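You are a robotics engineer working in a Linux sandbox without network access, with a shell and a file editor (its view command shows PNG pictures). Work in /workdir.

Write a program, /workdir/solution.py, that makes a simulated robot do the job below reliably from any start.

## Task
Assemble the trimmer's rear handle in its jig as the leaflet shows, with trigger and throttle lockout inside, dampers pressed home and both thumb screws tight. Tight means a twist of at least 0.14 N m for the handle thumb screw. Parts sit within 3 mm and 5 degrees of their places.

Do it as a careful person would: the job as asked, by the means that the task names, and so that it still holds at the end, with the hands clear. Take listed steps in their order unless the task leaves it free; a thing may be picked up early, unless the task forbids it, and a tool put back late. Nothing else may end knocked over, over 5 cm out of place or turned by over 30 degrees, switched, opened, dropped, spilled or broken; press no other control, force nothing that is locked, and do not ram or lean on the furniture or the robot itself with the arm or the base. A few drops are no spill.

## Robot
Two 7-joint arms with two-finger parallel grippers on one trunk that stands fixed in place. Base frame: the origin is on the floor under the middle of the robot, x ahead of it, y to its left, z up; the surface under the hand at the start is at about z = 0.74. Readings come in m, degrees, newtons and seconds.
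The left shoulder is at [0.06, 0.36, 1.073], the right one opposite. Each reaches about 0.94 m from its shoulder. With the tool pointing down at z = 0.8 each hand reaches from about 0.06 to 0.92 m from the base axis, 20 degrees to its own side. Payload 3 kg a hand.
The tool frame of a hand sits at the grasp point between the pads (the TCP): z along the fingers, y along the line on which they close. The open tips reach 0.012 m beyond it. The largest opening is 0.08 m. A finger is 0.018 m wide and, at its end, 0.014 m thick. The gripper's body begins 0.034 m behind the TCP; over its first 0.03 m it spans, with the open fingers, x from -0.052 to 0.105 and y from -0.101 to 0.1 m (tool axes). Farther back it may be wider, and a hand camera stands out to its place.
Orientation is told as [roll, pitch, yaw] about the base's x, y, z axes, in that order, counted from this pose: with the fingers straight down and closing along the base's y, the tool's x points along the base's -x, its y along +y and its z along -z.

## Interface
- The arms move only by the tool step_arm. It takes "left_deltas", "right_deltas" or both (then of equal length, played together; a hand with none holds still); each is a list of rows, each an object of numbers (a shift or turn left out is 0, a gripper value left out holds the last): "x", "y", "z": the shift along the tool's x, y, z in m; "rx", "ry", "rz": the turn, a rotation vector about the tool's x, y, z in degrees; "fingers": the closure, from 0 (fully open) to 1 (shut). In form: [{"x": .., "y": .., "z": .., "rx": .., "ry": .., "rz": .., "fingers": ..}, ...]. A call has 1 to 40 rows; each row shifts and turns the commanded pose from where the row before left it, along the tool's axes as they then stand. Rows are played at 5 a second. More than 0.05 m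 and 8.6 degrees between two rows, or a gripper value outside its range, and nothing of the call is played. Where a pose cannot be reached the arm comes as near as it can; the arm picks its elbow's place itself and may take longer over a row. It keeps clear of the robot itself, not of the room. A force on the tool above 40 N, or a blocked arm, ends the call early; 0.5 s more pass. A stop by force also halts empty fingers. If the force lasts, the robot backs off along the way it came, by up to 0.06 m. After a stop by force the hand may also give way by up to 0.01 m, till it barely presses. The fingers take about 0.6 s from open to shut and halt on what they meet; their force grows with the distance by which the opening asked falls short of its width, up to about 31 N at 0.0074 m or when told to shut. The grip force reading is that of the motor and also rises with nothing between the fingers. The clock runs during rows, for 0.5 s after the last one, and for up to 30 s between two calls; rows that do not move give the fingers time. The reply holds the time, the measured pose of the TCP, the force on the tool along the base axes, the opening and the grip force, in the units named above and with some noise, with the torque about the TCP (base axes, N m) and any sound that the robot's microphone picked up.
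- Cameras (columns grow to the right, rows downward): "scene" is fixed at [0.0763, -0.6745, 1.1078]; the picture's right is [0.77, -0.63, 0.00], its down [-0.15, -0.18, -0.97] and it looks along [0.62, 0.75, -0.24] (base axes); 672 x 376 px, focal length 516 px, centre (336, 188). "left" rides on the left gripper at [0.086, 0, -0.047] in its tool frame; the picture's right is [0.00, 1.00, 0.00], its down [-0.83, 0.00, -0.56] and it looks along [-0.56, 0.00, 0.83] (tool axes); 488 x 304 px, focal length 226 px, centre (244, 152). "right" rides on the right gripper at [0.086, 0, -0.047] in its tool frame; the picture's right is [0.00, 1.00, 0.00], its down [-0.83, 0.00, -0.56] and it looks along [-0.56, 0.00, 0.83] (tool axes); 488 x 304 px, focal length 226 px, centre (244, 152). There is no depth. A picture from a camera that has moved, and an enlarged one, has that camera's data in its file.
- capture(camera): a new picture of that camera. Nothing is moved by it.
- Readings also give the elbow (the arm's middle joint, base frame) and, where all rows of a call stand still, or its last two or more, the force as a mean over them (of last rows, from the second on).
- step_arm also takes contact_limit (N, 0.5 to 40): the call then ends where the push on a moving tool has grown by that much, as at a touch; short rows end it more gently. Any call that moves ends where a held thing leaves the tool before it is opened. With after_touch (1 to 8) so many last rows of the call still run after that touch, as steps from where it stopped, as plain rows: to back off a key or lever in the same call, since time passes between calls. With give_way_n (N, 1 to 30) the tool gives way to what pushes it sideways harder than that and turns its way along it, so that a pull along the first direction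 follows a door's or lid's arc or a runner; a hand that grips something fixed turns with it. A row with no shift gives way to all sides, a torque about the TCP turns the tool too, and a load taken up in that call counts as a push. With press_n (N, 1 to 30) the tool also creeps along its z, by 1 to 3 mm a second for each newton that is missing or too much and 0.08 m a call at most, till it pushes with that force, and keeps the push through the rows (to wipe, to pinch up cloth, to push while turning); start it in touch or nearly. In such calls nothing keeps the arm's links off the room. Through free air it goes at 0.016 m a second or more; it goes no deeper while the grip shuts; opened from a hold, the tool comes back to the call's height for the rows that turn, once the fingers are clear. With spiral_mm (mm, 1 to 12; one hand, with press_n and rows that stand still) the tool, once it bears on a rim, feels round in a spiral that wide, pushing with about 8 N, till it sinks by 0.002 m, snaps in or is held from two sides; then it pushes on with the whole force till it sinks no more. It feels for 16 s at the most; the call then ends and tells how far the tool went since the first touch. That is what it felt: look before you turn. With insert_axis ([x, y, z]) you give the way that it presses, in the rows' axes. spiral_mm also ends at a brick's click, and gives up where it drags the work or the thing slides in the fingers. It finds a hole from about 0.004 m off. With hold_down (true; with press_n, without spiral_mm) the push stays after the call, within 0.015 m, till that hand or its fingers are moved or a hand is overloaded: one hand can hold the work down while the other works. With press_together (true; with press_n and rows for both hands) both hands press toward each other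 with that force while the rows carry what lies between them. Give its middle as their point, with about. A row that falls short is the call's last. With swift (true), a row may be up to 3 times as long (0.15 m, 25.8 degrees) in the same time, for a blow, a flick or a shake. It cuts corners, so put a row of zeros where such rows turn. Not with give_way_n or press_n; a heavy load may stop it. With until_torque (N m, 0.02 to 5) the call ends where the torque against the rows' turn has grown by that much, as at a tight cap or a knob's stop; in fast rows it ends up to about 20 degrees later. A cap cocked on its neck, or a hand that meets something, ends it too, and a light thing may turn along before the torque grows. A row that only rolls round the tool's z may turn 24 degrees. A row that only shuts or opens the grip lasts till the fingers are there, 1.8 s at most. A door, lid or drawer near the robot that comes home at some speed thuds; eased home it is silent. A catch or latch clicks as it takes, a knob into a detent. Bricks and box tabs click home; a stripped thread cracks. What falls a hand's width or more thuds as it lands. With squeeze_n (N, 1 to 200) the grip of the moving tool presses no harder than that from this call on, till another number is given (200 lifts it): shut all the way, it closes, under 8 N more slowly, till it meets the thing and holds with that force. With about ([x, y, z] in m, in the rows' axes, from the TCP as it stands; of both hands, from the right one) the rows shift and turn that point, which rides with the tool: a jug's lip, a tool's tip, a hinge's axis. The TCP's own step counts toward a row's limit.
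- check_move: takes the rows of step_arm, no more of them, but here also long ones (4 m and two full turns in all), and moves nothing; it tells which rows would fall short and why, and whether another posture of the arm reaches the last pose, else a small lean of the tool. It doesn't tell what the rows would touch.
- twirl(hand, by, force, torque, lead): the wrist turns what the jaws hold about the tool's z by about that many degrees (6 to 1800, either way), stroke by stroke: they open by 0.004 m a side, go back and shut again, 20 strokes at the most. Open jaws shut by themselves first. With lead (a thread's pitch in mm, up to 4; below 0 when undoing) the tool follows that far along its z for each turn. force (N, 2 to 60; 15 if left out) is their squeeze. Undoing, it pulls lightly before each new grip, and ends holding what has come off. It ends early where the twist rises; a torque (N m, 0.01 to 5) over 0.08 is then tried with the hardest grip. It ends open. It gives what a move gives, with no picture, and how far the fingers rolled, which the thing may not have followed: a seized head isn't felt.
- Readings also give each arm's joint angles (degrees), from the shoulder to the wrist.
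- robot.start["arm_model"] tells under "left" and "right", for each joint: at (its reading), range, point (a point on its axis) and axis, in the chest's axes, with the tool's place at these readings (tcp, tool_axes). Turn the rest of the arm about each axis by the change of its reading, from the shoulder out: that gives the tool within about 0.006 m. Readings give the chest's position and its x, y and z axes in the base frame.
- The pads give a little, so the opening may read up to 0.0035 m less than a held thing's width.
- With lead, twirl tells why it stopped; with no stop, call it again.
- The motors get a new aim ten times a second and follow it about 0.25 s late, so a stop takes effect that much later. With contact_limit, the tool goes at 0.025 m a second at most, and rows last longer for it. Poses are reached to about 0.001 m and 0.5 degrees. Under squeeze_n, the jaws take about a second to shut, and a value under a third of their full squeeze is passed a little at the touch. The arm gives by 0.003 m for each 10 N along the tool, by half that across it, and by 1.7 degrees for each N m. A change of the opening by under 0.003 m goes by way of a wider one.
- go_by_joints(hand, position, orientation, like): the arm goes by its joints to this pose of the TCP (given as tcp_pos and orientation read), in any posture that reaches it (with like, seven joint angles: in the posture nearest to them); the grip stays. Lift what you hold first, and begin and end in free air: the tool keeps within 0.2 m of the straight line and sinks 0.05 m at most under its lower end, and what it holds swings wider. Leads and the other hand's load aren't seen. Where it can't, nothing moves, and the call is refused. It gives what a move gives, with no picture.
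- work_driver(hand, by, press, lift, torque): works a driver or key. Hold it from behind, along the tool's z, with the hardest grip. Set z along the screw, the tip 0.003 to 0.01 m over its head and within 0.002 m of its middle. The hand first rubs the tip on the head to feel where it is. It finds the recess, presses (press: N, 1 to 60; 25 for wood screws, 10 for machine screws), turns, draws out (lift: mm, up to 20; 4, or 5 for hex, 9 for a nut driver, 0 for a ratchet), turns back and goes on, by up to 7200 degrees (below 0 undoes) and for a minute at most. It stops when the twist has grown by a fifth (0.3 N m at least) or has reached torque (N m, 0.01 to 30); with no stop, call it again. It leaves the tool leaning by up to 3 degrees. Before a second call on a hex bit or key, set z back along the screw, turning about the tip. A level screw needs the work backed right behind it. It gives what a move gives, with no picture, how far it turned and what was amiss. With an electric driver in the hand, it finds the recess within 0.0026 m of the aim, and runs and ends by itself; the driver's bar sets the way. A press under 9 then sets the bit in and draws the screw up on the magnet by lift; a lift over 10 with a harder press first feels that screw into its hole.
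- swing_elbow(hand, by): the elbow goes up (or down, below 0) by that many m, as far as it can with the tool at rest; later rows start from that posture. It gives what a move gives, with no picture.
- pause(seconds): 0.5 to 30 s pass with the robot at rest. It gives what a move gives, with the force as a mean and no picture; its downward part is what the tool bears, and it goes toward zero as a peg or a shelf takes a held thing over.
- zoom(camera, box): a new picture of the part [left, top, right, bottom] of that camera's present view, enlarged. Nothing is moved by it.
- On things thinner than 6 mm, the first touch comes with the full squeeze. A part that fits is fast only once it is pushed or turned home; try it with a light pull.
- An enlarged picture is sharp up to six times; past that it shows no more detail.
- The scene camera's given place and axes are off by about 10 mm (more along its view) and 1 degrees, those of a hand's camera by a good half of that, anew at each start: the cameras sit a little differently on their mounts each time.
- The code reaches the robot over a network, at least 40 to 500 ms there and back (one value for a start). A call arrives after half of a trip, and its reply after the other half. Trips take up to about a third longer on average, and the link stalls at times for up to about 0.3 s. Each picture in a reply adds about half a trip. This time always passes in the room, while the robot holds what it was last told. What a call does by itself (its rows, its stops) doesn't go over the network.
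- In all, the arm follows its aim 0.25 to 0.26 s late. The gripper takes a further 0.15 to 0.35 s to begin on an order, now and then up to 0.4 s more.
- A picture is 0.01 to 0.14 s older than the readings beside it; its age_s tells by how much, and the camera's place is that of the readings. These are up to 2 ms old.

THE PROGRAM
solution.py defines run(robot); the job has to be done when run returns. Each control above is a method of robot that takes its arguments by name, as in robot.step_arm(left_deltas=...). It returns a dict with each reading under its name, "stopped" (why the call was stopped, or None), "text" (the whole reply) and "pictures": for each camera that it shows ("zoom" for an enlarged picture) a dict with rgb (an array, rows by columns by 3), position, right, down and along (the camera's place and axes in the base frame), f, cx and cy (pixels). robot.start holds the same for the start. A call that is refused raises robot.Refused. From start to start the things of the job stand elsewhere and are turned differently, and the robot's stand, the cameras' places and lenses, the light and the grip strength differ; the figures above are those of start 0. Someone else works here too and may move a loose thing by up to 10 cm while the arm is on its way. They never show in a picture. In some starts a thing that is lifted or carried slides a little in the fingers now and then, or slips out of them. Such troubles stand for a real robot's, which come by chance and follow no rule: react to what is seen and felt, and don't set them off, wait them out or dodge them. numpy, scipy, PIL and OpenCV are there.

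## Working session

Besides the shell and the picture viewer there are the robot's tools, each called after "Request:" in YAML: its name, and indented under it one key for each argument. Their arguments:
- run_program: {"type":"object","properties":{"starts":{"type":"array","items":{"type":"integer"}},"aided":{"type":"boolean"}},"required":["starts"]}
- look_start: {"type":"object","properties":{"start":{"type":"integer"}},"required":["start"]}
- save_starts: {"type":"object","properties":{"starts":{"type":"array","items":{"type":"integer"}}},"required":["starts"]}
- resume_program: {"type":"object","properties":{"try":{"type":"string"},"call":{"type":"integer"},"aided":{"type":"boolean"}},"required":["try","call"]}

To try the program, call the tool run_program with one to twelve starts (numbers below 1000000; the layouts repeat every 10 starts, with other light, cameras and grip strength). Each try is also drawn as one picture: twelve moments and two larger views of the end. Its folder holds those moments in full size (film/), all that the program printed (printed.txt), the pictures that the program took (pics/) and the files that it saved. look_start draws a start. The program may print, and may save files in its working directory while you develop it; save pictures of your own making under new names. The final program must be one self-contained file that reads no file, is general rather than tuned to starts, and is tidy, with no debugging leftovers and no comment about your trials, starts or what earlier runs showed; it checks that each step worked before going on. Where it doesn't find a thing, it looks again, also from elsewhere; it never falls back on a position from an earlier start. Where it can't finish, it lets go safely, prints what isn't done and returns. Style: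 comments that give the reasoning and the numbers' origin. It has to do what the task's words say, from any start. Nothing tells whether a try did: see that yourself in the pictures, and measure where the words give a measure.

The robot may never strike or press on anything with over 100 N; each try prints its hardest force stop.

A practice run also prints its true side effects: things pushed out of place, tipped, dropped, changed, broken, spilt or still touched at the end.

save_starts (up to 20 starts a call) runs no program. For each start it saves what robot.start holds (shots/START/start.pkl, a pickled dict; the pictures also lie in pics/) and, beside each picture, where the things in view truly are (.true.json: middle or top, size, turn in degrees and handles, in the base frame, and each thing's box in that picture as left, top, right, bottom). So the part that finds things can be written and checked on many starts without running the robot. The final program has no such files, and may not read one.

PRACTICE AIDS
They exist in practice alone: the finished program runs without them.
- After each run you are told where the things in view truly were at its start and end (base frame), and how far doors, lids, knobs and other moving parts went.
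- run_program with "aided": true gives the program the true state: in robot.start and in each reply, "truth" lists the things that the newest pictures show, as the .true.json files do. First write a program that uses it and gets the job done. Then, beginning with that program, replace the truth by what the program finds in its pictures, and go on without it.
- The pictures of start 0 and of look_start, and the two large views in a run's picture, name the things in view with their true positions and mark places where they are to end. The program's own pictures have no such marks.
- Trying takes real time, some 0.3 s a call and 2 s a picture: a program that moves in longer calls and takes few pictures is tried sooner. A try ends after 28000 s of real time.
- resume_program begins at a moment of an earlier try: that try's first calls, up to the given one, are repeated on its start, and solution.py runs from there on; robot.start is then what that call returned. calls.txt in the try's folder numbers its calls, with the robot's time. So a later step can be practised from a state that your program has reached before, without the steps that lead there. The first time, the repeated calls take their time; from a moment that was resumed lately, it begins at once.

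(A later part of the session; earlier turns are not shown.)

```bash
cd /workdir/src; cat d_arm.py e_plan.py
```

```text
# ---------------------------------------------------------------- moving

FINGERS_DOWN = np.diag([-1.0, 1.0, -1.0, 1.0])
TABLE = 740.0
CRUISE = TABLE + 100  # the TCP's least height on the way: what it holds then clears the bench's tallest things


def note(*things):
    print(*things)


class Trouble(Exception):
    """A step did not go as planned; the job decides whether to try it again."""


class Missing(Exception):
    """The job can't be finished."""


def hand(x, y, z, yaw=0.0, pitch=0.0):
    """A tool pose. A positive pitch raises the camera's side and points the fingers that way."""
    return frame(x, y, z, yaw, pitch) @ FINGERS_DOWN


def pitch_of(tool):
    return math.degrees(math.atan2(tool[2, 0], -tool[2, 2]))


class Link:
    """The robot and its latest reply."""

    def __init__(self, robot):
        self.robot, self.reply, self.heard = robot, robot.start, ""

    def call(self, control, **arguments):
        try:
            reply = getattr(self.robot, control)(**arguments)
        except self.robot.Refused as refusal:
            raise Trouble(f"{control} was refused: {refusal}") from refusal
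        self.heard += str(reply.get("heard") or "")
        if "time_s" in reply:  # a picture comes without readings
            self.reply = reply
        return reply


class Arm:
    def __init__(self, link, side):
        self.link, self.side = link, side
        self.sign = 1 if side == "left" else -1
        self.shoulder = np.array([60.0, 360.0 * self.sign, 1073.0])
        self.mount = np.eye(4)  # the true camera in the frame of the told one
        self.offset = np.zeros(3)  # the told camera places are shifted so far against the tool's readings
        self.calibrated, self.table_colour = False, None
        self.held_width = None  # the opening's reading while a part is held
        self.cramped = False  # whether a move has fallen short since the posture was last set
        self.room = Heights(leaflet_from(915))  # until the bench is mapped: the nearest that the leaflet may stand

    def read(self, name):
        return self.link.reply[f"{self.side}_{name}"]

    @property
    def pose(self):
        pose = frame(*(1000 * np.array(self.read("tcp_pos"))))
        pose[:3, :3] = Rotation.from_euler("xyz", self.read("orientation"), degrees=True).as_matrix()
        return pose @ FINGERS_DOWN

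    @property
    def opening(self):
        return 1000 * self.read("opening")

    def stretch(self, tools):
        """The wrist's distance from the shoulder, 719 mm at the most by the arm's model: the wrist lies
        207 mm behind the TCP and 88 mm off the tool's axis."""
        axis = tools[..., :3, 2]
        flange = tools[..., :3, 3] - 207 * axis - self.shoulder
        along = (flange * axis).sum(-1)
        return np.hypot(np.linalg.norm(flange - along[..., None] * axis, axis=-1) - 88, along)

    def twist(self, tools):
        """The last joint's turn from the middle of its range, which ends 164 degrees either way."""
        bearing = np.arctan2(tools[..., 1, 3] - self.shoulder[1], tools[..., 0, 3] - self.shoulder[0])
        return wrap(np.degrees(np.arctan2(-tools[..., 0, 1], tools[..., 1, 1]) - bearing) + 45 * self.sign)

    def reaches(self, tools):
        return (self.stretch(tools) < 713) & (np.abs(self.twist(tools)) < 152)

    def rows(self, poses, step=45.0):
        """Rows that lead in straight lines from the present pose through these."""
        rows, now = [], self.pose
        for pose in poses:
            change = as_six(inv(now) @ pose)
            count = int(max(np.linalg.norm(change[:3]) / step, np.linalg.norm(change[3:]) / 8)) + 1
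            for k in range(count):
                shift = nudge(change * k / count)[:3, :3].T @ change[:3] / count / 1000
                rows.append(dict(zip(("x", "y", "z", "rx", "ry", "rz"), map(float, [*shift, *change[3:] / count]))))
            now = pose
        return rows

    def play(self, rows, **options):
        """Plays the rows; returns why they stopped early, or None."""
        for start in range(0, len(rows), 40):
            reply = self.link.call("step_arm", **{f"{self.side}_deltas": rows[start:start + 40]}, **options)
            if self.held_width and self.opening < min(self.held_width / 2, 6):
                self.held_width = None
                raise Trouble("the part has slipped out of the fingers")
            if reply["stopped"]:
                return reply["stopped"]
        return None

    def miss(self, pose):
        """How far the tool is from the pose: the shift along the base's axes, and the angle."""
        return pose[:3, 3] - self.pose[:3, 3], np.linalg.norm(as_six(inv(self.pose) @ pose)[3:])

    def move(self, *poses, opening=None, step=45.0):
        """Moves through free air."""
        for _ in range(3):
            rows = self.rows(poses, step) + [{"z": 0.0}]
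            if opening is not None:
                rows[0]["fingers"] = 1 - opening / 80
            stopped = self.play(rows)
            if stopped:
                raise Trouble(f"the {self.side} arm {stopped}")
            shift, angle = self.miss(poses[-1])
            if np.linalg.norm(shift) < 2.5 and angle < 1.5:
                return
            if np.linalg.norm(shift) > 25 or angle > 15:
                break
            poses = poses[-1:]
        self.cramped = True
        raise Trouble(f"the {self.side} arm fell {np.linalg.norm(shift):.0f} mm and {angle:.0f} degrees short")

    def lower(self, goal, limit):
        """Straight down to the goal in short rows; returns whether a touch of that force ended it."""
        stopped = self.play(self.rows([goal], 2.0) + [{"z": 0.0}], contact_limit=limit)
        note('    lower', self.miss(goal)[0], self.read('ft_force'), stopped and stopped[:40], self.link.reply.get('heard'))
        return bool(stopped)

    def press(self, force, **options):
        """Bears straight down with that force."""
        self.play([{"z": 0.0}] * 10, press_n=force, insert_axis=[float(v) for v in -self.pose[2, :3]], **options)
        note('    pressed', force, options, self.read('ft_force'), self.link.reply.get('heard'), (self.link.reply['stopped'] or '')[28:130])

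    def feel(self, touch, force=4):
        """Sets the shut fingertips down where a surface is expected; returns how much lower it is."""
        self.travel(raised(touch, 12), opening=0)
        if not self.lower(raised(touch, -10), 2):
            sunk = np.inf
        else:
            self.press(force)  # after a stop the hand backs off a little, so only now do the tips rest on it
            sunk = self.miss(touch)[0][2]
        self.move(raised(touch, 30))
        note('  felt', sunk)
        return sunk

    def align(self, pose, within, point=(0, 0, 0), tries=12):
        """Brings a point of the tool over its place. The joints stick and slip by about a millimetre,
        but the readings are ten times finer, so part of the miss is made up until it is small."""
        for _ in range(tries):
            shift, angle = self.miss(pose)
            if np.linalg.norm((carry(pose, point) - carry(self.pose, point))[:2]) < within \
                    and abs(shift[2]) < 1 and angle < 0.7:
                return
            self.play(self.rows([self.pose @ nudge(0.6 * as_six(inv(self.pose) @ pose))]))

    def route(self, goal, load=None):
        """Poses up, across and down to the goal. The turn goes the way the last joint allows, and the
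        way is drawn in where it would leave the reach or swing the load (points in the tool's frame)
        out toward the leaflet."""
        start = self.pose
        height = max(start[2, 3], goal[2, 3], CRUISE)
        bearings = [math.degrees(math.atan2(*(pose[:2, 3] - self.shoulder[:2])[::-1])) for pose in (start, goal)]
        turn = self.twist(goal) - self.twist(start) + bearings[1] - bearings[0]
        lean = pitch_of(goal) - pitch_of(start)
        distance = np.linalg.norm(goal[:2, 3] - start[:2, 3])
        if distance < 15 and abs(turn) < 10 and abs(lean) < 5:
            return [goal]
        poses = [raised(start, min(CRUISE, height) - start[2, 3])] if start[2, 3] < CRUISE - 5 else []
        low, high = max(start[2, 3], CRUISE), max(goal[2, 3], CRUISE)
        count = int(max(distance / 42, math.hypot(turn, lean) / 7.5)) + 1
        for share in np.arange(1, count + 1) / count:
            x, y = start[:2, 3] + share * (goal[:2, 3] - start[:2, 3])
            pose = hand(x, y, low + share * (high - low), yaw_of(start) + share * turn, pitch_of(start) + share * lean)
            if load is not None:
                limit = max(carry(start, load)[:, 0].max(), carry(goal, load)[:, 0].max())
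                pose[0, 3] -= max(0.0, carry(pose, load)[:, 0].max() - max(limit, 930))
            while self.stretch(pose) > 714 or pose[0, 3] > 700 and not self.room.clears(pose, 80, 10):
                pose[:2, 3] += 0.005 * (self.shoulder[:2] - pose[:2, 3])
            poses.append(pose)
        return poses + [goal]

    def travel(self, goal, load=None, opening=None):
        """With a load the arm goes at half its pace."""
        joints = np.abs(self.read("joint angles"))
        if load is None and (self.cramped or joints[2] > 70 or joints[4] > 135):
            self.unwind()
        self.move(*self.route(goal, load), opening=opening, step=45.0 if load is None else 22.5)

    def unwind(self):
        """Near the poses where two joints line up, the arm may wind itself toward their stops. High over
        the bench's front edge it is set back to a plain posture: elbow up, third and fifth joint at zero."""
        note('  unwind', self.side, self.read('joint angles'))
        self.cramped, high = False, raised(self.pose, max(0, 980 - self.pose[2, 3]))
        high[0, 3] = min(high[0, 3], 660)
        self.play(self.rows([raised(self.pose, max(0, CRUISE - self.pose[2, 3])), high]))
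        self.link.call("go_by_joints", hand=self.side, position=[0.6, 0.36 * self.sign, 1.0], orientation=[0, 0, 0],
                       like=[0, 10, 0, 120, 0, 50, 0])

    def viewpoint(self, point, turn, pitch, distance):
        """The reachable pose that looks at the point most nearly as asked. turn counts from the arm's
        bearing toward its own side; at 180 the camera is between the hand and the robot."""
        yaw = math.degrees(math.atan2(point[1] - self.shoulder[1], point[0] - self.shoulder[0])) - self.sign * turn
        options = [(abs(more) / 25 + abs(p - pitch) / 12 + (d - distance) / 60, eye_on(point, yaw + more, p, d))
                   for more in range(-90, 91, 15) for p in range(-20, 56, 6) for d in distance + np.arange(0, 181, 30)]
        for _, pose in sorted(options, key=first):
            if self.reaches(pose) and self.stretch(pose) < 705 and pose[2, 3] > CRUISE and self.room.clears(pose, 80, 15):
                return pose
        raise Trouble(f"the {self.side} camera can't be turned on {np.round(point)}")

    def park(self):
        """Out of the other arm's way and out of the light, but not so near that the upper arm stands upright."""
        goal = hand(520, 620 * self.sign, 950, yaw_of(self.pose))
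        goal = hand(*goal[:3, 3], yaw_of(goal) + np.clip(self.twist(goal), -120, 120) - self.twist(goal))
        if np.linalg.norm(self.miss(goal)[0]) > 20:
            self.travel(goal)

    def set_opening(self, opening, **options):
        self.play([{"fingers": float(np.clip(1 - opening / 80, 0, 1))}], **options)

    def look_wide(self, times=2):
        """The whole picture, enlarged so many times."""
        width, height = 488 // times, 304 // times
        return View(self, [(x, y, x + width, y + height) for y in range(0, 304, height) for x in range(0, 488, width)])

    def look(self, points, margin=6.0):
        """A picture enlarged as far as these points, with a margin in mm, still fit into it."""
        told = self.link.robot.start["pictures"][self.side]
        camera = self.pose @ CAMERA @ self.mount
        seen = carry(inv(camera), points)
        pixels = Lens((304, 488), told["f"], (244, 152)).pixels(seen).clip(0, (488, 304))
        low, high = pixels.min(0), pixels.max(0)
        need = (high - low + 2 * margin * told["f"] / np.median(seen[:, 2])) / (61, 38)
        size = np.clip(np.ceil(need.max()), 1, 8) * np.array([61, 38])
        corner = np.round((low + high - size) / 2).clip(0, (488, 304) - size)
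        return View(self, [(*corner, *corner + size)])


def eye_on(point, yaw, pitch, distance):
    """The tool pose whose camera looks straight at the point from that distance."""
    turned = hand(0, 0, 0, yaw, pitch)
    return frame(*(point - carry(turned @ CAMERA, (0, 0, distance)))) @ turned


# ---------------------------------------------------------------- planning

PLAYS = (4.0, 3.0, 2.0, 1.0)  # room between each open finger and the part: as much of it as there is space for


class Heights:
    """How high things stand over each square millimetre of the bench."""
    CORNER, SHAPE = np.array([400, -750]), (750, 1400)

    def __init__(self, grid=None):
        self.grid = np.zeros(self.SHAPE, np.float32) if grid is None else grid.copy()

    def stamp(self, solid, pose):
        corners = carry(pose, solid.vertices)
        cells = np.round(16 * (corners[:, :2] - self.CORNER)).astype(np.int32)[:, ::-1]
        layer = np.zeros_like(self.grid)
        upward = [solid.faces[k] for k in np.flatnonzero(solid.normals @ pose[2, :3] > 1e-6)]
        for face in sorted(upward, key=lambda face: corners[face, 2].max()):
            cv2.fillPoly(layer, [cells[face]], float(corners[face, 2].max()), shift=4)
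        np.maximum(self.grid, layer, out=self.grid)
        return self

    def at(self, points):
        cells = np.round(points[..., :2] - self.CORNER).astype(int).clip(0, np.array(self.SHAPE) - 1)
        return self.grid[cells[..., 0], cells[..., 1]]

    def in_sight(self, points, eye):
        """Which points the eye sees over everything."""
        way = (eye - points) / (eye[2] - points[:, 2:])
        along = points[:, None] + np.arange(1.5, 30)[:, None] * way[:, None]
        return (along[..., 2] > self.at(along)).all(1)

    def clears(self, tools, opening, margin=0.8):
        """For each tool pose, whether the hand stays over everything."""
        points = underside(opening, margin) @ tools[..., :3, :3].swapaxes(-1, -2) + tools[..., None, :3, 3]
        return (points[..., 2] - self.at(points) > 0.75).all(-1)

    def widest(self, tool, width):
        """The opening that leaves the most play round a part of that width."""
        return next((width + 2 * play for play in PLAYS if self.clears(tool, width + 2 * play)), width + 2 * PLAYS[-1])


def leaflet_from(foot):
    """The heights of a leaflet whose foot is at that x (one, or one for each y); it leans away by 28 degrees."""
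    x = Heights.CORNER[0] + np.arange(Heights.SHAPE[0], dtype=np.float32)[:, None]
    return TABLE + np.maximum(1.88 * (x - foot * np.ones(Heights.SHAPE[1], np.float32)), 0)


@functools.cache
def underside(opening, margin):
    """Points on the hand's lower faces, in the tool's frame, widened by the margin (measured in pictures)."""
    def patch(x0, x1, y0, y1, z, spacing):
        xs, ys = (np.linspace(a - margin, b + margin, int(abs(b - a) / spacing) + 2) for a, b in ((x0, x1), (y0, y1)))
        return np.array([(x, y, z) for x in xs for y in ys])

    inner = opening / 2
    finger = np.vstack([patch(-5.5 + margin, 5.5 - margin, inner, inner + 14, 12, 3),  # its corners are rounded
                        patch(-9, 9, inner, inner + 14, 9.5, 3), patch(-10, 10, inner, inner + 24, -12, 6)])
    return np.vstack([finger, finger * (1, -1, 1), patch(-22, 22, -101, 101, -31, 11), patch(-52, -22, -30, 30, -41, 10),
                      patch(80, 97, -13, 13, -48, 9), patch(110, 110, -13, 13, -66, 9)])


def grip_costs(tools, widths, heights, arms, least=PLAYS[-1], steepest=62):
    """For each arm, the cost of each tool pose at a part of that width; infinite where it can't be."""
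    lean, roll = np.degrees(np.arccos(-tools[:, 2, 2].clip(-1, 1))), np.degrees(np.arcsin(tools[:, 2, 1].clip(-1, 1)))
    costs = np.array([np.where(arm.reaches(tools) & (lean < steepest) & (np.abs(roll) < 16),
                               (np.maximum(arm.stretch(tools) - 685, 0) / 14) ** 2 + (lean / 21) ** 2 + (roll / 8) ** 2
                               + np.maximum(np.abs(arm.twist(tools)) - 125, 0) / 25, np.inf) for arm in arms])
    for width in np.unique(widths):
        some = np.flatnonzero((widths == width) & np.isfinite(costs).any(0))
        for play, margin, cost in ((4, 5, 1.5), (4, 0.8, 1.5), (2, 0.8, 3), (2 * least, 0, 4), (least, 0, np.inf)):
            some = some[~heights.clears(tools[some], width + 2 * play, margin)]
            costs[:, some] += cost
    return costs


class Grips:
    """Ways to take a part: tool poses in the part's frame, with widths, styles and costs. Grips of one
    style differ only in the side from which they come."""

    def __init__(self, entries):
        self.tools, self.widths, self.styles, self.costs = map(np.array, zip(*entries))

    def costs_at(self, pose, heights, arms, least=PLAYS[-1]):
        return grip_costs(pose @ self.tools, self.widths, heights, arms, least)


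@functools.cache
def upright_grips(kind):
    """Grips from above. The tool may lean about the line on which the fingers close, which adds up to
    80 mm to its reach."""
    entries, stand = [], frame(700, 0, TABLE)
    own = Heights().stamp(kind.solid, stand)
    for style, (pitch, tips) in enumerate(itertools.product(range(-12, 49, 6), kind.tips)):
        for (x, y, direction, width, cost), flip in itertools.product(kind.grips, (-90, 90)):
            tool = hand(0, 0, 0, direction + flip, pitch)
            lift = tips - carry(tool, underside(0, 0)[underside(0, 0)[:, 2] > 0])[:, 2].min()
            depth = kind.solid.height - lift - carry(tool, (0, 0, 12))[2]  # how much of the pads' length holds
            tool = frame(*((x, y) - carry(tool, (0, 0, 12 - min(depth, 16) / 2))[:2]), lift) @ tool
            if depth > 3.8 and own.clears(stand @ tool, width + 2 * PLAYS[2], 0):
                entries.append((tool, width, style, cost + 0.3 * (pitch < 0) + (6 / depth) ** 2))
    return Grips(entries)


@functools.cache
def toppled_grips(kind):
    """For a part that lies or leans: the same pinches, and one across its height, with the tool at any
    angle about their line and a little to either side, as far as the hand stays clear of the part itself."""
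    solid, middle = kind.solid, kind.solid.middle[2]
    edges = solid.vertices[solid.edges[:, :2]]
    outline = np.unique(np.linspace(edges[:, 0], edges[:, 1], 9).reshape(-1, 3).round(), axis=0)
    lines = [(frame(x, y, middle, direction - 90), width, cost)
             for x, y, direction, width, cost in ([(0, 0, 90, kind.grips[0][3], 0)] if kind.round else kind.grips)]
    if kind is not UPPER_SHELL:
        lines += [(frame(x, y, middle) @ nudge((0, 0, 0, 90, 0, 0)), 2 * (solid.height - middle), 1)
                  for x, y, *_ in kind.grips[:2 if kind.flat else 1]]
    entries = []
    for (line, width, cost), side, pitch, depth, aside in itertools.product(
            lines, (0, 180), range(0, 360, 6), (-2, 2, 5.5, 8.5, 11, 14), (0, -4, 4)):
        tool = line @ hand(0, 0, 0, side, pitch) @ frame(aside, 0, -depth)
        x, y, z = np.abs(carry(inv(tool), outline) * (1, 1, 0) + 0).T[:2].tolist() + [carry(inv(tool), outline)[:, 2]]
        x, y = np.array(x), np.array(y)
        between = (x < 9.5) & (z < 12)
        pinched = z[between & (y > width / 2 - 1.2)]
        if len(pinched) and pinched.min() < 8.5 + 3 * kind.round and y[between].max() < width / 2 + 1.5 and z.min() > -29:
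            entries.append((tool, width, 0, min(cost, 3) + (max(depth, 0) / 6) ** 2 + abs(aside) / 4))
    return Grips(entries)


Transfer = collections.namedtuple("Transfer", "cost arm grip width goal held", defaults=[None])


def best_transfer(grips, arms, taking, goal, leaving, any_yaw=False):
    """The cheapest arm and grip, given their costs where the part is taken and where it is left."""
    last = np.tile(np.arange(len(grips.costs)), (len(arms), 1))
    if any_yaw:  # the part may be left by any grip of the same style
        for style in np.unique(grips.styles):
            same = np.flatnonzero(grips.styles == style)
            last[:, same] = same[leaving[:, same].argmin(1)][:, None]
    total = taking + np.take_along_axis(leaving, last, 1) + grips.costs
    a, g = np.unravel_index(total.argmin(), total.shape)
    return Transfer(total[a, g], arms[a], grips.tools[g], grips.widths[g],
                    goal @ grips.tools[last[a, g]] @ inv(grips.tools[g]))
```

```bash
cd /workdir/src; cat f_bench.py
```

```text
# ---------------------------------------------------------------- the bench and what lies on it

def wall_top(points):
    """Which silhouette points of the lower shell lie on its wall's top, away from gaps and shadows."""
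    return (points[:, 2] > WALL - 0.1) & ~in_gap(points)


class Part:
    """A part, and where it was last seen or held. A lost one is no longer there."""

    def __init__(self, kind, pose, lost=False):
        self.kind, self.pose, self.lost = kind, pose, lost
        self.seat = None  # in the jig's frame, once it is there
        self.failed = []  # tool poses at which it couldn't be gripped

    @property
    def points(self):
        return carry(self.pose, np.vstack([self.kind.solid.vertices, (0, 0, 0)]))

    @property
    def upright(self):
        return lean_of(self.pose) < 6

    @property
    def middle(self):
        return carry(self.pose, self.kind.solid.middle)


class Bench:
    # Where each camera looks straight down, so that the views together cover all that the arms reach.
    SCAN = {"right": [(680, -420), (820, -280), (680, -120)], "left": [(680, 310), (820, 170), (680, 40)]}

    def __init__(self, arms):
        self.arms, self.jig, self.parts = arms, None, []
        self.views, self.footprints = [], Heights()
        self.others = self.bare = None

    @property
    def table(self):
        return self.jig[2, 3] - BOARD

    def use(self, arm):
        for other in self.arms:
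            if other is not arm:
                other.park()

    def arms_by_distance(self, point):
        return sorted(self.arms, key=lambda arm: np.linalg.norm(arm.shoulder - point))

    def scan(self, shift=0):
        """Wide views straight down on the whole bench."""
        views = []
        for arm in reversed(self.arms):
            self.use(arm)
            own = []
            for x, y in self.SCAN[arm.side]:
                arm.travel(eye_on(np.array([x - abs(shift), y + shift, TABLE]), 180, 34, 330), opening=80)
                own.append(arm.look_wide())
            if arm.table_colour is None:
                # Bare table is most of what lies in front of the robot.
                spots = np.array([(x, y, TABLE) for x in range(600, 930, 5) for y in range(-450, 200, 5)])
                arm.table_colour = np.median(np.vstack([
                    sample(View.joined(view.tiles), view.project(spots))[view.contains(view.project(spots)), :2]
                    for view in own]), 0)
            views += own
        return views

    @staticmethod
    def find_jig(views):
        """The two shells have one outline; the lower one has the brass nuts."""
        rings = np.vstack([np.c_[circle(4.5, x, y), np.full(32, WALL)] for x, y in INSERTS])
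        found = []
        for view in views:
            for score, pose in detect(LOWER_SHELL, view, TABLE + BOARD):
                pose, _ = refine(LOWER_SHELL, [view], pose, 10, (8, 8, 1, 0.01, 0.01, 8))
                brass = np.nan_to_num(sample(view.likeness("brass"), view.project(carry(pose, rings)))).mean()
                note('jig?', score, brass, as_six(pose))
                if brass > 0.5:
                    found.append((score + brass, pose))
        if not found:
            raise Trouble("the lower shell isn't seen")
        return max(found, key=first)[1]

    def calibrate(self, arm, jig):
        """Looks at both ends of the lower shell from several sides, and fits the camera's mount and the
        jig's pose at once. The first arm to do so fixes the jig's pose."""
        self.use(arm)
        corners = carry(jig, LOWER_SHELL.solid.vertices)
        views = []
        for end, turn, pitch in ((1, 180, 34), (-1, 170, 10), (1, 130, 4), (-1, 70, 10), (1, 10, 4), (-1, -50, 16)):
            point = carry(jig, (-5 + 65 * end, -5, WALL))
            arm.travel(arm.viewpoint(point, turn, pitch, 190), opening=80)
            views.append(arm.look(corners[np.linalg.norm(corners - point, axis=1) < 110], 0))
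        # Two more from opposite sides, with the shell as near as a held part will be.
        for turn in (90, -90):
            pose = hand(*carry(jig, (0, -45, PIN_TOP + 20)), yaw_of(jig) + turn)
            if arm.reaches(pose):
                arm.travel(pose)
                views.append(arm.look(carry(jig, [(0, -45, WALL)]), 45))
        arm.offset = np.mean([view.offset for view in views], 0)

        def solve(jig, mount, reach, height):
            def in_cameras(x):
                return [inv(view.nominal @ mount @ nudge(x[:6])) @ jig @ frame(*x[6:]) for view in views]

            # The task gives the mount's error as some 6 mm and 0.6 degrees.
            x, share = fit(LOWER_SHELL, views, in_cameras, (6, 6, 8, 1, 1, 1, 10, 10, height, 3), reach, wall_top)
            note('calibrated', arm.side, as_six(mount @ nudge(x[:6])), as_six(jig @ frame(*x[6:])), share)
            if share < 0.3:
                raise Trouble("the lower shell doesn't fit its pictures")
            return jig @ frame(*x[6:]), mount @ nudge(x[:6])

        jig, mount = solve(jig, np.eye(4), 20, 3)
        if self.jig is None:
            self.jig, arm.mount = solve(self.touch_board(arm, jig), mount, 4, 0.05)
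        else:
            _, arm.mount = solve(self.jig, mount, 4, 0.05)
        arm.calibrated = True

    @staticmethod
    def touch_board(arm, jig):
        """Pictures from above hardly tell a higher board from a lower camera; a touch through the shell's
        window does. Returns the jig's pose at the height that was felt."""
        touch = min((hand(*carry(jig, (0, -12, 12)), yaw_of(jig) + turn) for turn in (90, -90)),
                    key=lambda pose: abs(arm.twist(pose)))
        sunk = arm.feel(touch)
        if abs(sunk) > 8:
            raise Trouble("the jig's board isn't felt where it is seen")
        return raised(jig, -sunk)

    def survey(self, shift):
        """Finds the jig, calibrates the cameras on it, and finds the parts."""
        views = self.scan(shift)
        jig = self.find_jig(views)
        for arm in self.arms_by_distance(jig[:3, 3]):
            if not arm.calibrated:
                self.calibrate(arm, jig if self.jig is None else self.jig)
        # Of two parts that look alike the larger or plainer one comes first, and can't be found twice.
        self.parts = []
        for kind in (UPPER_SHELL, LOCKOUT, TRIGGER, SWITCH, GUIDE, DAMPER, SCREW, SPRING):
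            count = sum(kind is other for other, _ in STEPS)
            found = self.candidates(kind, views)[:count]
            self.parts += [Part(kind, pose) for pose in found]
            self.parts += [Part(kind, self.jig, lost=True) for _ in range(count - len(found))]
        self.map_bench(views)

    def search(self, part):
        """Finds a lost part: round where it last was, then all over the bench."""
        kind, last = part.kind, part.pose
        point = np.r_[part.middle[:2], self.table]
        arm = self.arms_by_distance(point)[0]

        def nearby():
            self.use(arm)
            for turn, pitch in ((180, 34), (70, 10)):
                arm.travel(arm.viewpoint(point, turn, pitch, 240), opening=80)
                yield arm.look_wide()

        tried = []
        for look in (nearby, self.scan, lambda: self.scan(50)):
            views = list(look())
            level = eased(last, kind.solid.middle, 180)
            fallen = raised(level, self.heights().at(carry(level, kind.solid.vertices)).max() - level[2, 3])
            for guess in self.candidates(kind, views)[:2] + self.strays(kind, views) + [fallen]:
                middle = carry(guess, kind.solid.middle)
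                if all(np.linalg.norm(middle - other) > 6 for other in tried):
                    tried.append(middle)
                    if self.locate(part, guess):
                        self.map_bench(views)
                        return
        raise Missing(f"the {kind.name} is nowhere to be seen")

    def strays(self, kind, views):
        """Poses at the places where the views agree on a patch of the part's colour, a little over the
        bare table or the jig, that no known part explains."""
        heights = self.heights()
        spots = np.mgrid[480:1000:2.5, -700:600:2.5].transpose(1, 2, 0)
        spots = np.dstack([spots, heights.at(spots)])[Heights(self.bare).at(spots) > 0]
        spots = spots[:, None] + np.array([5, 9, 13, 18, 24, 30])[:, None] * (0, 0, 1)
        seen = []
        for view in views:
            scale = view.scale(view.on_level(view.centre, self.table))
            likeness = view.likeness(kind.colour, scale)
            for part in self.parts:
                if not part.lost:
                    likeness[part.kind.solid.mask(view, inv(view.camera) @ part.pose) > 0] = 0
            likeness = np.where(view.fingers(), np.nan, cv2.GaussianBlur(np.nan_to_num(likeness), (0, 0), 4 * scale))
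            seen.append(np.vstack([sample(likeness, view.project(some), np.nan) for some in np.array_split(spots, 4)]))
        seen = np.array(seen)
        scores = (np.nansum(seen, 0) / np.maximum(np.isfinite(seen).sum(0), 2) + np.nan_to_num(np.fmin.reduce(seen))) / 2
        poses = []
        while scores.max() > 0.25 and len(poses) < 3:
            spot = spots[np.unravel_index(scores.argmax(), scores.shape)]
            note('  stray', spot, scores.max())
            scores[np.linalg.norm(spots[:, 0, :2] - spot[:2], axis=1) < kind.solid.radius + 12] = 0
            poses.append(frame(*spot - kind.solid.middle))
        return poses if kind is not UPPER_SHELL else []

    def look_round(self, arm, point, radius, sides=((150, 34), (140, 0), (30, 0))):
        """Close views of a place: straight down, and aslant from two sides."""
        self.use(arm)
        corners, views = point + radius * np.vstack([np.eye(3), -np.eye(3)]), []
        for turn, pitch in sides:
            arm.travel(arm.viewpoint(point, turn, pitch, 160 + radius / 2), opening=80)
            views.append(arm.look(corners))
        return views

    def locate(self, part, guess):
        """Looks closely whether the part is near the guess, and how it lies."""
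        kind, point = part.kind, carry(guess, part.kind.solid.middle)
        views = self.look_round(self.arms_by_distance(point)[0], point, kind.solid.radius + 8)
        score, pose = recognise(kind, views, guess, self.heights(part))
        if kind is SPRING:
            standing, contrast = spring_from_above(views[:1], eased(guess, kind.solid.middle, 180))
            if contrast > 0.3:
                score, pose = 1.0, standing
        note('  located', kind.name, score, carry(pose, kind.solid.middle), 'lean', lean_of(pose), 'yaw', yaw_of(pose))
        if score < 0.45:
            return False
        if kind.reversible and pose[2, 2] < 0:
            pose = pose @ flip(kind)
        if kind.round and lean_of(pose) > 6:  # its spin can't be seen; choose the one that leaves its y axis level
            level = frame(yaw=math.degrees(math.atan2(pose[1, 2], pose[0, 2])), pitch=lean_of(pose))
            pose = about(pose, kind.solid.middle, level @ inv(frame(*-pose[:3, 3]) @ pose))
        part.pose, part.lost = pose, False
        if part.upright:
            part.pose = eased(pose, kind.solid.middle, 180)
            if abs(part.pose[2, 3] - self.table) < 3:
                part.pose[2, 3] = self.table
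        return True

    def candidates(self, kind, views):
        """Poses in which the views show a further part of this kind on the table, the likeliest first."""
        found = []
        for view in views:
            explained = JIG.mask(view, inv(view.camera) @ self.jig)
            for part in self.parts:
                if not part.lost:
                    explained |= part.kind.solid.mask(view, inv(view.camera) @ part.pose)
            for score, pose in detect(kind, view, self.table):
                if explained[kind.solid.mask(view, inv(view.camera) @ pose) > 0].mean() < 0.4:
                    found.append((score, pose, view))
        found.sort(key=lambda item: -item[0])
        places = []
        while found:
            score, pose, view = found[0]
            middle, close = carry(pose, kind.solid.middle), 6 + 0.3 * kind.solid.radius
            near = [np.linalg.norm(carry(other, kind.solid.middle) - middle) < close for _, other, _ in found]
            found = [item for item, same in zip(found, near) if not same]
            if self.on_bare_table(kind, pose, view):
                if kind is not SPRING:
                    pose = refine(kind, [view], pose, 4, (3, 3, 0.01, 0.01, 0.01, 6))[0]
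                places.append((score + 0.1 * min(sum(near) - 1, 2), pose))
        places.sort(key=lambda place: -place[0])
        note(kind.name, [(round(float(s), 2), *p[:2, 3].round().astype(int).tolist(), round(yaw_of(p))) for s, p in places[:4]])
        return [pose for score, pose in places if score > (0.75 if kind is SPRING else 0.5)]

    @staticmethod
    def on_bare_table(kind, pose, view):
        """Whether there is table round the part, as there isn't round the leaflet's drawings."""
        size = view.scale(pose[:3, 3])
        distance = cv2.distanceTransform(1 - kind.solid.mask(view, inv(view.camera) @ pose), cv2.DIST_L2, 3)
        around = (distance > 5 * size) & (distance < 15 * size) & ~view.fingers()
        a, b, _ = view.colours()
        return around.any() and (np.hypot(a, b)[around] < 0.15).mean() > 0.3

    def map_bench(self, views):
        """Notes where the table is bare, and how high the things that aren't parts may stand."""
        self.views += views
        cells = np.stack(np.meshgrid(*[np.arange(0, n, 2.0) for n in Heights.SHAPE], indexing="ij"), -1)
        spots = np.dstack([cells + Heights.CORNER + 0.5, np.full(cells.shape[:2], self.table + 3)])
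        strange = []
        for view in self.views:
            a, b, light = view.colours()
            picture = np.where(view.fingers(), np.nan, np.maximum(np.hypot(a, b) / 0.13, -light / 0.9))
            strange.append(sample(picture.astype(np.float32), view.project(spots), np.nan))
        strange = np.fmin.reduce(strange)  # table seen from one side is table
        self.footprints.stamp(JIG, self.jig)
        for part in self.parts:
            if not part.lost:
                self.footprints.stamp(part.kind.solid, part.pose)
        known = cv2.dilate(self.footprints.grid[::2, ::2], np.ones((9, 9))) > 0
        taken = cv2.morphologyEx(((strange > 1) & ~known).astype(np.uint8), cv2.MORPH_OPEN, np.ones((2, 2)))
        taken = cv2.morphologyEx(taken, cv2.MORPH_CLOSE, np.ones((9, 9))) > 0
        x = spots[..., 0]
        on_bench = carry(inv(self.jig), spots)[..., 1] > -FRONT
        bare = ~taken & (np.isfinite(strange) | known) & on_bench
        # Behind the last bare spot of each strip stands the leaflet.
        back = np.maximum(np.where(bare, x, 0).max(0), self.jig[0, 3] + 120)
        heights = np.zeros(x.shape)
        count, labels = cv2.connectedComponents((taken & on_bench & (x < back)).astype(np.uint8))
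        for thing in (labels == label for label in range(1, count)):
            size = sorted(cv2.minAreaRect(2 * np.argwhere(thing).astype(np.float32))[1])
            heights[thing] = BLOCK[2] if np.allclose(size, BLOCK[:2], atol=14) else TALLEST
        heights, self.bare = (np.kron(grid, np.ones((2, 2))).astype(np.float32) for grid in (self.table + heights, bare))
        self.others = np.maximum(heights, leaflet_from(back.repeat(2)), dtype=np.float32)
        for arm in self.arms:
            arm.room = Heights(self.others)

    def heights(self, without=None):
        heights = Heights(self.others).stamp(JIG, self.jig)
        for part in self.parts:
            if part is not without and not part.lost:
                heights.stamp(part.kind.solid, part.pose)
                if part.kind is SPRING and part.seat is not None:  # it has play on its pin, and turns at a touch
                    heights.stamp(disc(8.5, 0, 0, SPRING_TOP), part.pose)
        return heights

    def rests(self, part, heights):
        """Upright poses at a few spots, well apart, with bare table all round for the part and the fingers."""
        solid = part.kind.solid
        free = ((self.bare > 0) & (heights.grid < self.table + 1)).astype(np.uint8)
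        room = Heights(cv2.distanceTransform(free, cv2.DIST_L2, 5))
        spots = np.mgrid[560:860:10, -450:400:10].reshape(2, -1).T
        spots = spots[room.at(spots) > min(solid.radius + 25, 65)]
        # Near the robot, and on the way from the part to the jig.
        order = (spots[:, 0] + 0.3 * np.linalg.norm(spots - part.middle[:2], axis=1)
                 + 0.5 * np.linalg.norm(spots - self.jig[:2, 3], axis=1)).argsort()
        chosen = []
        for spot in spots[order]:
            if all(np.linalg.norm(spot - other) > 55 for other in chosen):
                chosen.append(spot)
        poses = [frame(*spot, self.table, yaw_of(self.jig) + yaw) @ frame(*-solid.middle[:2])
                 for spot in chosen[:12] for yaw in range(0, 360, 30)]
        return [pose for pose in poses if room.at(carry(pose, solid.vertices)).min() >= 12]

    def look_at_jig(self, arm):
        """Looks down on the jig. The lower shell has a millimetre of play in it, so it is measured anew."""
        self.use(arm)
        arm.travel(arm.viewpoint(carry(self.jig, (0, 0, WALL)), 165, 34, 180), opening=80)
        view = arm.look(carry(self.jig, LOWER_SHELL.solid.vertices))
        pose, share = refine(LOWER_SHELL, [view], self.jig, 3, (2, 2, 0.01, 0.01, 0.01, 1), trusted=wall_top,
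                             heights=self.heights())
        note('  shell', as_six(pose), share, 'change', as_six(inv(self.jig) @ pose))
        if share > 0.5:
            self.jig = pose
        return view
```

```bash
cd /workdir/src; cat g_job.py
```

```text
# ---------------------------------------------------------------- the job

HOVER = 60.0  # from this far over a grip the camera sees the part clear of the open fingers
TRIES = 12  # transfers for one step


class Hold:
    """A part in the fingers: its pose in the tool's frame, and a picture of it there."""

    def __init__(self, arm, part, width, pose, view):
        self.arm, self.part, self.width, self.pose, self.view = arm, part, width, pose, view
        self.origin = view.tool @ pose

    def tool_for(self, goal):
        return goal @ inv(self.pose)

    def check(self):
        """Looks whether the part has slid in the fingers, and if so where to. Returns whether it has."""
        kind, view = self.part.kind, View(self.arm, self.view.boxes)
        shift, same, best = slide(kind, self.view, view, self.pose)
        pose, share = refine(kind, [view], view.tool @ self.pose, 4, (2, 0.5, 2, 2, 6, 2), view.tool)
        note('  hold', shift, same, best, 'fit', as_six(inv(view.tool) @ pose @ inv(self.pose)), share, self.arm.opening)
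        if same > 0.2 and (np.linalg.norm(shift) < 0.4 or best - same < 0.08):
            return False
        note('  SLID')
        if share < 0.25:
            raise Trouble(f"the {kind.name} isn't seen as it was in the fingers")
        self.pose, self.view = inv(view.tool) @ pose, view
        return True


class Job:
    def __init__(self, robot):
        self.link = Link(robot)
        self.arms = [Arm(self.link, "right"), Arm(self.link, "left")]
        self.bench, self.hold, self.done = Bench(self.arms), None, 0

    # -------- choosing how to move a part

    def taking(self, part, pose, grips, heights):
        """The grips' costs at the part. A grip that has failed counts as bad, and of equal ones that which
        a hand is already over comes first."""
        costs, tools = grips.costs_at(pose, heights, self.arms), pose @ grips.tools
        for row, arm in zip(costs, self.arms):
            row += np.abs(arm.twist(tools) - arm.twist(arm.pose)) / 400
            row += 0.6 * (np.linalg.norm(tools[:, :3] - raised(arm.pose, -HOVER)[:3], axis=(1, 2)) > 20)
        for failed in part.failed:
            costs += 6 * (np.linalg.norm((tools - failed)[:, :3] * (20, 20, 20, 1), axis=(1, 2)) < 10)
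        return costs

    def plan(self, part, seat):
        """The part's next transfer, and whether it ends at the seat."""
        heights = self.bench.heights(part)
        # At the seat the fingers stay over the lower shell's wall.
        walled = Heights(heights.grid).stamp(LOWER_SHELL.solid, self.bench.jig)
        transfer, direct = (self.plan_upright if part.upright else self.plan_righting)(part, seat, heights, walled)
        if not np.isfinite(transfer.cost):
            raise Trouble(f"there is no way to take the {part.kind.name}")
        best = transfer; note('plan', part.kind.name, best.arm.side, 'direct' if direct else f'via {best.goal[:2, 3].round()}', 'cost', best.cost,
             'pitch', pitch_of(part.pose @ best.grip), pitch_of(best.goal @ best.grip), 'yaw', yaw_of(best.grip), 'grip', best.grip[:3, 3], 'stretch', best.arm.stretch(part.pose @ best.grip),
             best.arm.stretch(best.goal @ best.grip))
        return transfer, direct

    def plan_upright(self, part, seat, heights, walled):
        """Straight to the seat where one grip serves at both ends, else to a free spot from which one does."""
        kind, arms, grips = part.kind, self.arms, upright_grips(part.kind)
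        taking, seating = self.taking(part, part.pose, grips, heights), grips.costs_at(seat, walled, arms, 0.5)
        best, direct = best_transfer(grips, arms, taking, seat, seating, kind.any_yaw), True
        detour = 5.0 if kind is not SCREW else 15.0  # a screw stands badly on its tip
        if best.cost > detour + 3:
            for rest in self.bench.rests(part, heights)[::12 if kind.any_yaw else 1]:
                there = grips.costs_at(rest, heights, arms)
                away = best_transfer(grips, arms, taking, rest, there, kind.any_yaw)
                cost = detour + away.cost + best_transfer(grips, arms, there, seat, seating, kind.any_yaw).cost
                if cost < best.cost - 0.2:
                    best, direct = away._replace(cost=cost), False
        return best, direct

    def plan_righting(self, part, seat, heights, walled):
        """A part that lies or leans is taken with the tool tipped one way, and left on the table with it
        tipped the other way. The hand's body allows 78 degrees of that; the last 18 the part falls by
        itself, since even the spring only topples from 30 on. A screw goes straight to its hole."""
        kind, direct = part.kind, part.kind is SCREW
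        goals = [seat @ frame(yaw=yaw) for yaw in range(0, 360, 15)] if direct else self.bench.rests(part, heights)
        best = Transfer(np.inf, *[None] * 4)
        for turned in [np.eye(4)] + [flip(kind)] * (kind.reversible and lean_of(part.pose) > 70):
            pose = eased(part.pose @ turned, kind.solid.middle, 0 if direct else 18)
            grips = toppled_grips(kind)
            taking = self.taking(part, pose, grips, heights)
            some = np.flatnonzero(np.isfinite(taking).any(0))
            if not len(some):
                continue
            grips, ease = Grips([grips.entries[k] for k in some]), inv(pose) @ part.pose
            for goal in goals:
                transfer = best_transfer(grips, self.arms, taking[:, some], goal, grips.costs_at(goal, walled, self.arms))
                if transfer.cost < best.cost - 0.2:
                    best = transfer._replace(grip=inv(ease) @ transfer.grip, goal=goal @ ease)
        return best, direct

    # -------- taking a part

    @staticmethod
    def confirm(part, pose, fits):
        if not fits:
            part.lost = True
            raise Trouble(f"the {part.kind.name} isn't where it was")
        part.pose = pose

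    def measure(self, part, views, reach, least):
        """Fits the part's place and yaw to close views. An upright spring is seen better from above."""
        if part.kind is SPRING and part.upright:
            return
        turn = 0.01 if part.kind.round and part.upright else 10
        pose, share = refine(part.kind, views, part.pose, reach, (5, 5, 0.2, 0.01, 0.01, turn),
                             heights=self.bench.heights(part))
        note('  measured', part.kind.name, len(views), as_six(pose), 'change', pose[:3, 3] - part.pose[:3, 3], share)
        self.confirm(part, pose, share > least)

    def measure_spring(self, part):
        """Looks straight down the spring's bore, from two sides, to see which way its legs point."""
        arm = self.bench.arms_by_distance(part.middle)[0]
        views = self.bench.look_round(arm, carry(part.pose, (0, 0, SPRING_TOP)), 8, ((150, 34), (90, 34)))
        pose, contrast = spring_from_above(views, part.pose)
        note('  spring', as_six(pose), contrast)
        self.confirm(part, pose, contrast > 0.3)

    def approach(self, part, seat):
        """Goes over the part and looks, until the plan holds for where the part really is."""
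        if part.kind is SPRING and part.upright:
            self.measure_spring(part)
        view = None
        for _ in range(6):
            transfer, direct = self.plan(part, seat)
            arm, over = transfer.arm, raised(part.pose @ transfer.grip, HOVER)
            shift, angle = arm.miss(over)
            if view and view.arm is arm and np.linalg.norm(shift) < 15 and angle < 15:
                return transfer, direct, view
            self.bench.use(arm)
            arm.travel(over, opening=80)
            view = arm.look(part.points, 12)
            self.measure(part, [view], 6, 0.35)
        raise Trouble(f"the {part.kind.name} can't be approached")

    def take(self, part, transfer, view):
        """Grips the part, and sees how it sits in the fingers."""
        arm, kind = transfer.arm, part.kind
        pick = part.pose @ transfer.grip
        part.failed.append(pick)
        above = raised(pick, part.points[:, 2].max() + 19 - pick[2, 3])
        arm.move(above, opening=self.bench.heights(part).widest(pick, transfer.width))
        arm.align(above, 1.0, (0, 0, 12), 4)
        if arm.lower(pick, 4) and arm.miss(pick)[0][2] < -1.5:
            raise Trouble(f"the fingers met something over the {kind.name}")
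        self.measure(part, [view, arm.look(part.points)], 2, 0.1)
        arm.align(part.pose @ transfer.grip, 0.8, (0, 0, 12), 4)
        arm.set_opening(0)
        arm.play([{"z": 0.0}])
        note('  shut', arm.opening, arm.read('grasp_force'), arm.read('ft_force'))
        if not -4.5 < arm.opening - transfer.width < 3:
            raise Trouble(f"the fingers closed to {arm.opening:.0f} mm on the {kind.name}")
        view = arm.look(part.points)
        turn = 0.01 if kind.round and part.upright else 4
        pose, share = refine(kind, [view], part.pose, 3, (1, 2, 0.1, 0.5, 0.5, turn), heights=self.bench.heights(part))
        if kind is SPRING and part.upright:
            pose = frame(*view.tool[:3, 1] * (inv(view.tool) @ part.pose)[1, 3] * -1) @ part.pose
        note('  in hand', as_six(inv(transfer.grip @ inv(view.tool) @ pose)), share)
        arm.held_width, part.seat, part.failed = arm.opening, None, []
        self.hold = Hold(arm, part, transfer.width, inv(view.tool) @ pose, view)

    # -------- leaving a part

    def bring(self, goal, height):
        """Lifts the held part clear and carries it to that height over the goal."""
        hold = self.hold
        hold.arm.move(raised(hold.arm.pose, 24), step=6)
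        hold.arm.travel(raised(hold.tool_for(goal), height + 15), carry(hold.pose, hold.part.kind.solid.vertices))
        hold.check()

    def release(self, arm, opening):
        """Takes the push off (the arm gives 0.3 mm for each newton), opens a little and rises."""
        push = arm.read("ft_force")[2]
        if push > 3:
            arm.play(arm.rows([raised(arm.pose, 0.3 * (push - 1))]))
        arm.held_width = self.hold = None
        arm.set_opening(max(opening, arm.opening + 3.4))  # a change under 3 mm would go by way of a wider one
        arm.move(raised(arm.pose, 20), step=10)
        arm.move(raised(arm.pose, HOVER - 20), opening=80)

    def let_go(self, goal):
        arm, part = self.hold.arm, self.hold.part
        part.pose = goal
        self.release(arm, self.bench.heights(part).widest(arm.pose, self.hold.width))

    def set_down(self, rest):
        self.bring(rest, 15)
        arm, goal = self.hold.arm, self.hold.tool_for(rest)
        arm.move(raised(goal, 8))
        arm.align(raised(goal, 8), 1.5, tries=3)
        arm.lower(raised(goal, -6), 3)
        part = self.hold.part
        self.let_go(rest)
        part.lost = not part.upright  # it has yet to be seen how it fell

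    def insert(self, seat):
        """Lowers the held part onto its pin or into its pocket, feeling for it if it doesn't go in."""
        hold, arm, kind = self.hold, self.hold.arm, self.hold.part.kind

        def gap():
            return -arm.miss(hold.tool_for(seat))[0][2]

        self.bring(seat, kind.entry + 3)
        self.link.heard = ""
        for spiral in (3, 4, 6):
            for _ in range(3):
                over = raised(hold.tool_for(seat), kind.entry + 3)
                arm.move(over)
                arm.align(over, 0.45, hold.pose[:3, 3], 8)
                if not hold.check():
                    break
            note('  aligned', carry(over, hold.pose[:3, 3]) - carry(arm.pose, hold.pose[:3, 3]), arm.miss(over)[1])
            arm.lower(raised(hold.tool_for(seat), -2), 5)
            if kind is DAMPER and 1.5 < gap() < kind.entry - 4:  # on its pin, and not yet over the catch
                arm.press(12)
            if gap() > 2:
                arm.press(12, spiral_mm=spiral)
            note('  gap', gap(), arm.miss(hold.tool_for(seat))[0])
            if gap() < 3 or "snap" in self.link.heard:
                self.let_go(seat)
                return
            arm.move(raised(arm.pose, kind.entry + 3 - gap()), step=6)
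        raise Trouble(f"the {kind.name} doesn't go in")

    def sits(self, part, views):
        """Whether the part is seen in its seat, well within the 3 mm and 5 degrees allowed. Views from
        above tell place and yaw; one aslant also tells the height."""
        kind, seat = part.kind, self.bench.jig @ part.seat
        if kind is SPRING:
            self.measure_spring(part)
        else:
            spread = (3, 3, 3 if len(views) > 1 else 0.01, 0.01, 0.01, 0.01 if kind.round else 6)
            pose, share = refine(kind, views, eased(part.pose, kind.solid.middle, 180), 4, spread,
                                 heights=self.bench.heights(part))
            note('  share', share)
            self.confirm(part, pose, share > 0.35)
        shift = part.middle - carry(seat, kind.solid.middle)
        angle = 0 if kind.any_yaw else wrap(yaw_of(part.pose) - yaw_of(seat))
        note('  sits', kind.name, shift, angle, 'time', self.link.reply['time_s'])
        return np.linalg.norm(shift[:2]) < 2.5 and shift[2] < 3.5 and abs(angle) < 3.5

    def grip_in_place(self, part):
        """The arm and the upright tool pose for the highest grip on a part in the jig."""
        grips = upright_grips(part.kind)
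        costs = grips.costs_at(part.pose, self.bench.heights(part), self.arms, 0.5)
        costs[:, (np.abs(grips.tools[:, 2, 0]) > 0.01) | (grips.tools[:, 2, 3] < part.kind.tips[-1] + 11)] = np.inf
        a, g = np.unravel_index(costs.argmin(), costs.shape)
        self.bench.use(self.arms[a])
        return self.arms[a], part.pose @ grips.tools[g]

    def feel_top(self, part, force=4):
        """Presses on the part with the shut fingertips; returns how much lower than thought it is."""
        arm, touch = self.grip_in_place(part)
        touch[2, 3] = part.points[:, 2].max() + 12
        return arm.feel(touch, force)

    def tighten(self, screw):
        """Turns the screw in until the twist has risen. 0.2 N m leaves room over the 0.14 asked for the
        wrist's noise. The thread takes six turns of 1 mm, so the knob must then be felt that much lower."""
        arm, pick = self.grip_in_place(screw)
        arm.travel(raised(pick, 20), opening=32)
        arm.align(raised(pick, 20), 0.5)
        arm.lower(pick, 4)
        for _ in range(6):
            reply = self.link.call("twirl", hand=arm.side, by=1800, force=15, torque=0.2, lead=1.0)
            note('  twirl', arm.miss(pick)[0], reply['stopped'], reply.get('fingers rolled'), reply.get('heard'), arm.opening)
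            if reply["stopped"]:
                break
        self.release(arm, 32)
        return "torque asked" in (reply["stopped"] or "") and 3.5 < self.feel_top(screw) < 9

    # -------- the steps

    def finish(self, arm, part, seat, views):
        """For a part at its seat: what is left of its step, and whether the step has worked."""
        part.seat = seat
        if part.kind is SCREW:
            return self.tighten(part)
        if part.kind is UPPER_SHELL:
            return self.sits(part, views + self.bench.look_round(arm, part.middle, part.kind.solid.radius, [(165, 34)]))
        above = self.bench.look_at_jig(arm)
        if not self.sits(part, views + [above]):
            return False
        for other in self.bench.parts:
            if other is not part and other.seat is not None:
                self.sits(other, [above])
        if part.kind is DAMPER and "snap" not in self.link.heard:
            part.pose = self.bench.jig @ seat
            return self.feel_top(part, 25) > -1 or "snap" in self.link.heard
        return True

    def attempt(self, part, seat):
        """One transfer of the part; returns whether that has finished its step."""
        bench, kind, place = self.bench, part.kind, self.bench.jig @ seat

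        def at_seat():
            return np.linalg.norm(part.pose[:2, 3] - place[:2, 3]) < 4 and part.upright

        if part.lost and kind is SCREW and at_seat():
            # Its knob is as grey as the shell, so feel whether it has dropped into its hole.
            part.pose = place
            part.lost = not -2 < self.feel_top(part) < 8
            if not part.lost:
                return self.finish(None, part, seat, [])
        if part.lost:
            bench.search(part)
            if at_seat() and part.pose[2, 3] < place[2, 3] + 3:
                arm = bench.arms_by_distance(part.middle)[0]
                return self.finish(arm, part, seat, bench.look_round(arm, part.middle, kind.solid.radius, [(140, 0)]))
        transfer, direct, view = self.approach(part, place)
        self.take(part, transfer, view)
        if not direct:
            self.set_down(transfer.goal)
            return False
        self.insert(transfer.goal)
        return self.finish(transfer.arm, part, seat, [transfer.arm.look(part.points)])

    def recover(self):
        """After trouble: puts what is still held back where it came from, and lifts the hands clear."""
        hold = self.hold
        if hold and hold.arm.held_width:
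            self.set_down(hold.origin)
        elif hold:
            self.hold, hold.part.pose, hold.part.lost = None, hold.arm.pose @ hold.pose, True
        for arm in self.arms:
            if arm.pose[2, 3] < CRUISE - 5:
                if arm.read("grasp_force") > 5:
                    arm.set_opening(arm.opening + 7)
                arm.move(raised(arm.pose, CRUISE - arm.pose[2, 3]), step=15)

    def persist(self, action, tries):
        """Repeats the action, which is told the number of the try, until it reports success."""
        for number in range(tries):
            try:
                self.recover()
                if action(number):
                    return
            except Trouble as trouble:
                print(f"Trying again: {trouble}.")
                note('TROUBLE', trouble)
        raise Missing(f"{tries} tries have failed")

    def assemble(self):
        bench = self.bench
        self.persist(lambda number: bench.survey(30 * number) or True, 3)
        for kind, seat in STEPS:
            part = min((part for part in bench.parts if part.kind is kind and part.seat is None),
                       key=lambda part: (part.lost, np.linalg.norm(part.middle - (bench.jig @ seat)[:3, 3])))
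            self.persist(lambda _: self.attempt(part, seat), TRIES)
            self.done += 1

    def retire(self):
        """Leaves nothing in the fingers, and both hands clear of the work."""
        for action in [self.recover] * 2 + [self.lay_down] + [arm.park for arm in self.arms]:
            try:
                action()
            except Trouble as trouble:
                print(f"While clearing away: {trouble}.")

    def lay_down(self):
        """The last resort for a part that is still held: down until it touches, and let go there."""
        if self.hold:
            arm = self.hold.arm
            arm.lower(raised(arm.pose, TABLE - arm.pose[2, 3]), 3)
            self.release(arm, self.hold.width + 8)


def run(robot):
    job = Job(robot)
    try:
        job.assemble()
        print("The handle is assembled and both thumb screws are tight.")
    except Missing as reason:
        print(f"Stopped: {reason}. Not done: {', '.join(kind.name for kind, _ in STEPS[job.done:])}.")
    finally:
        job.retire()
```

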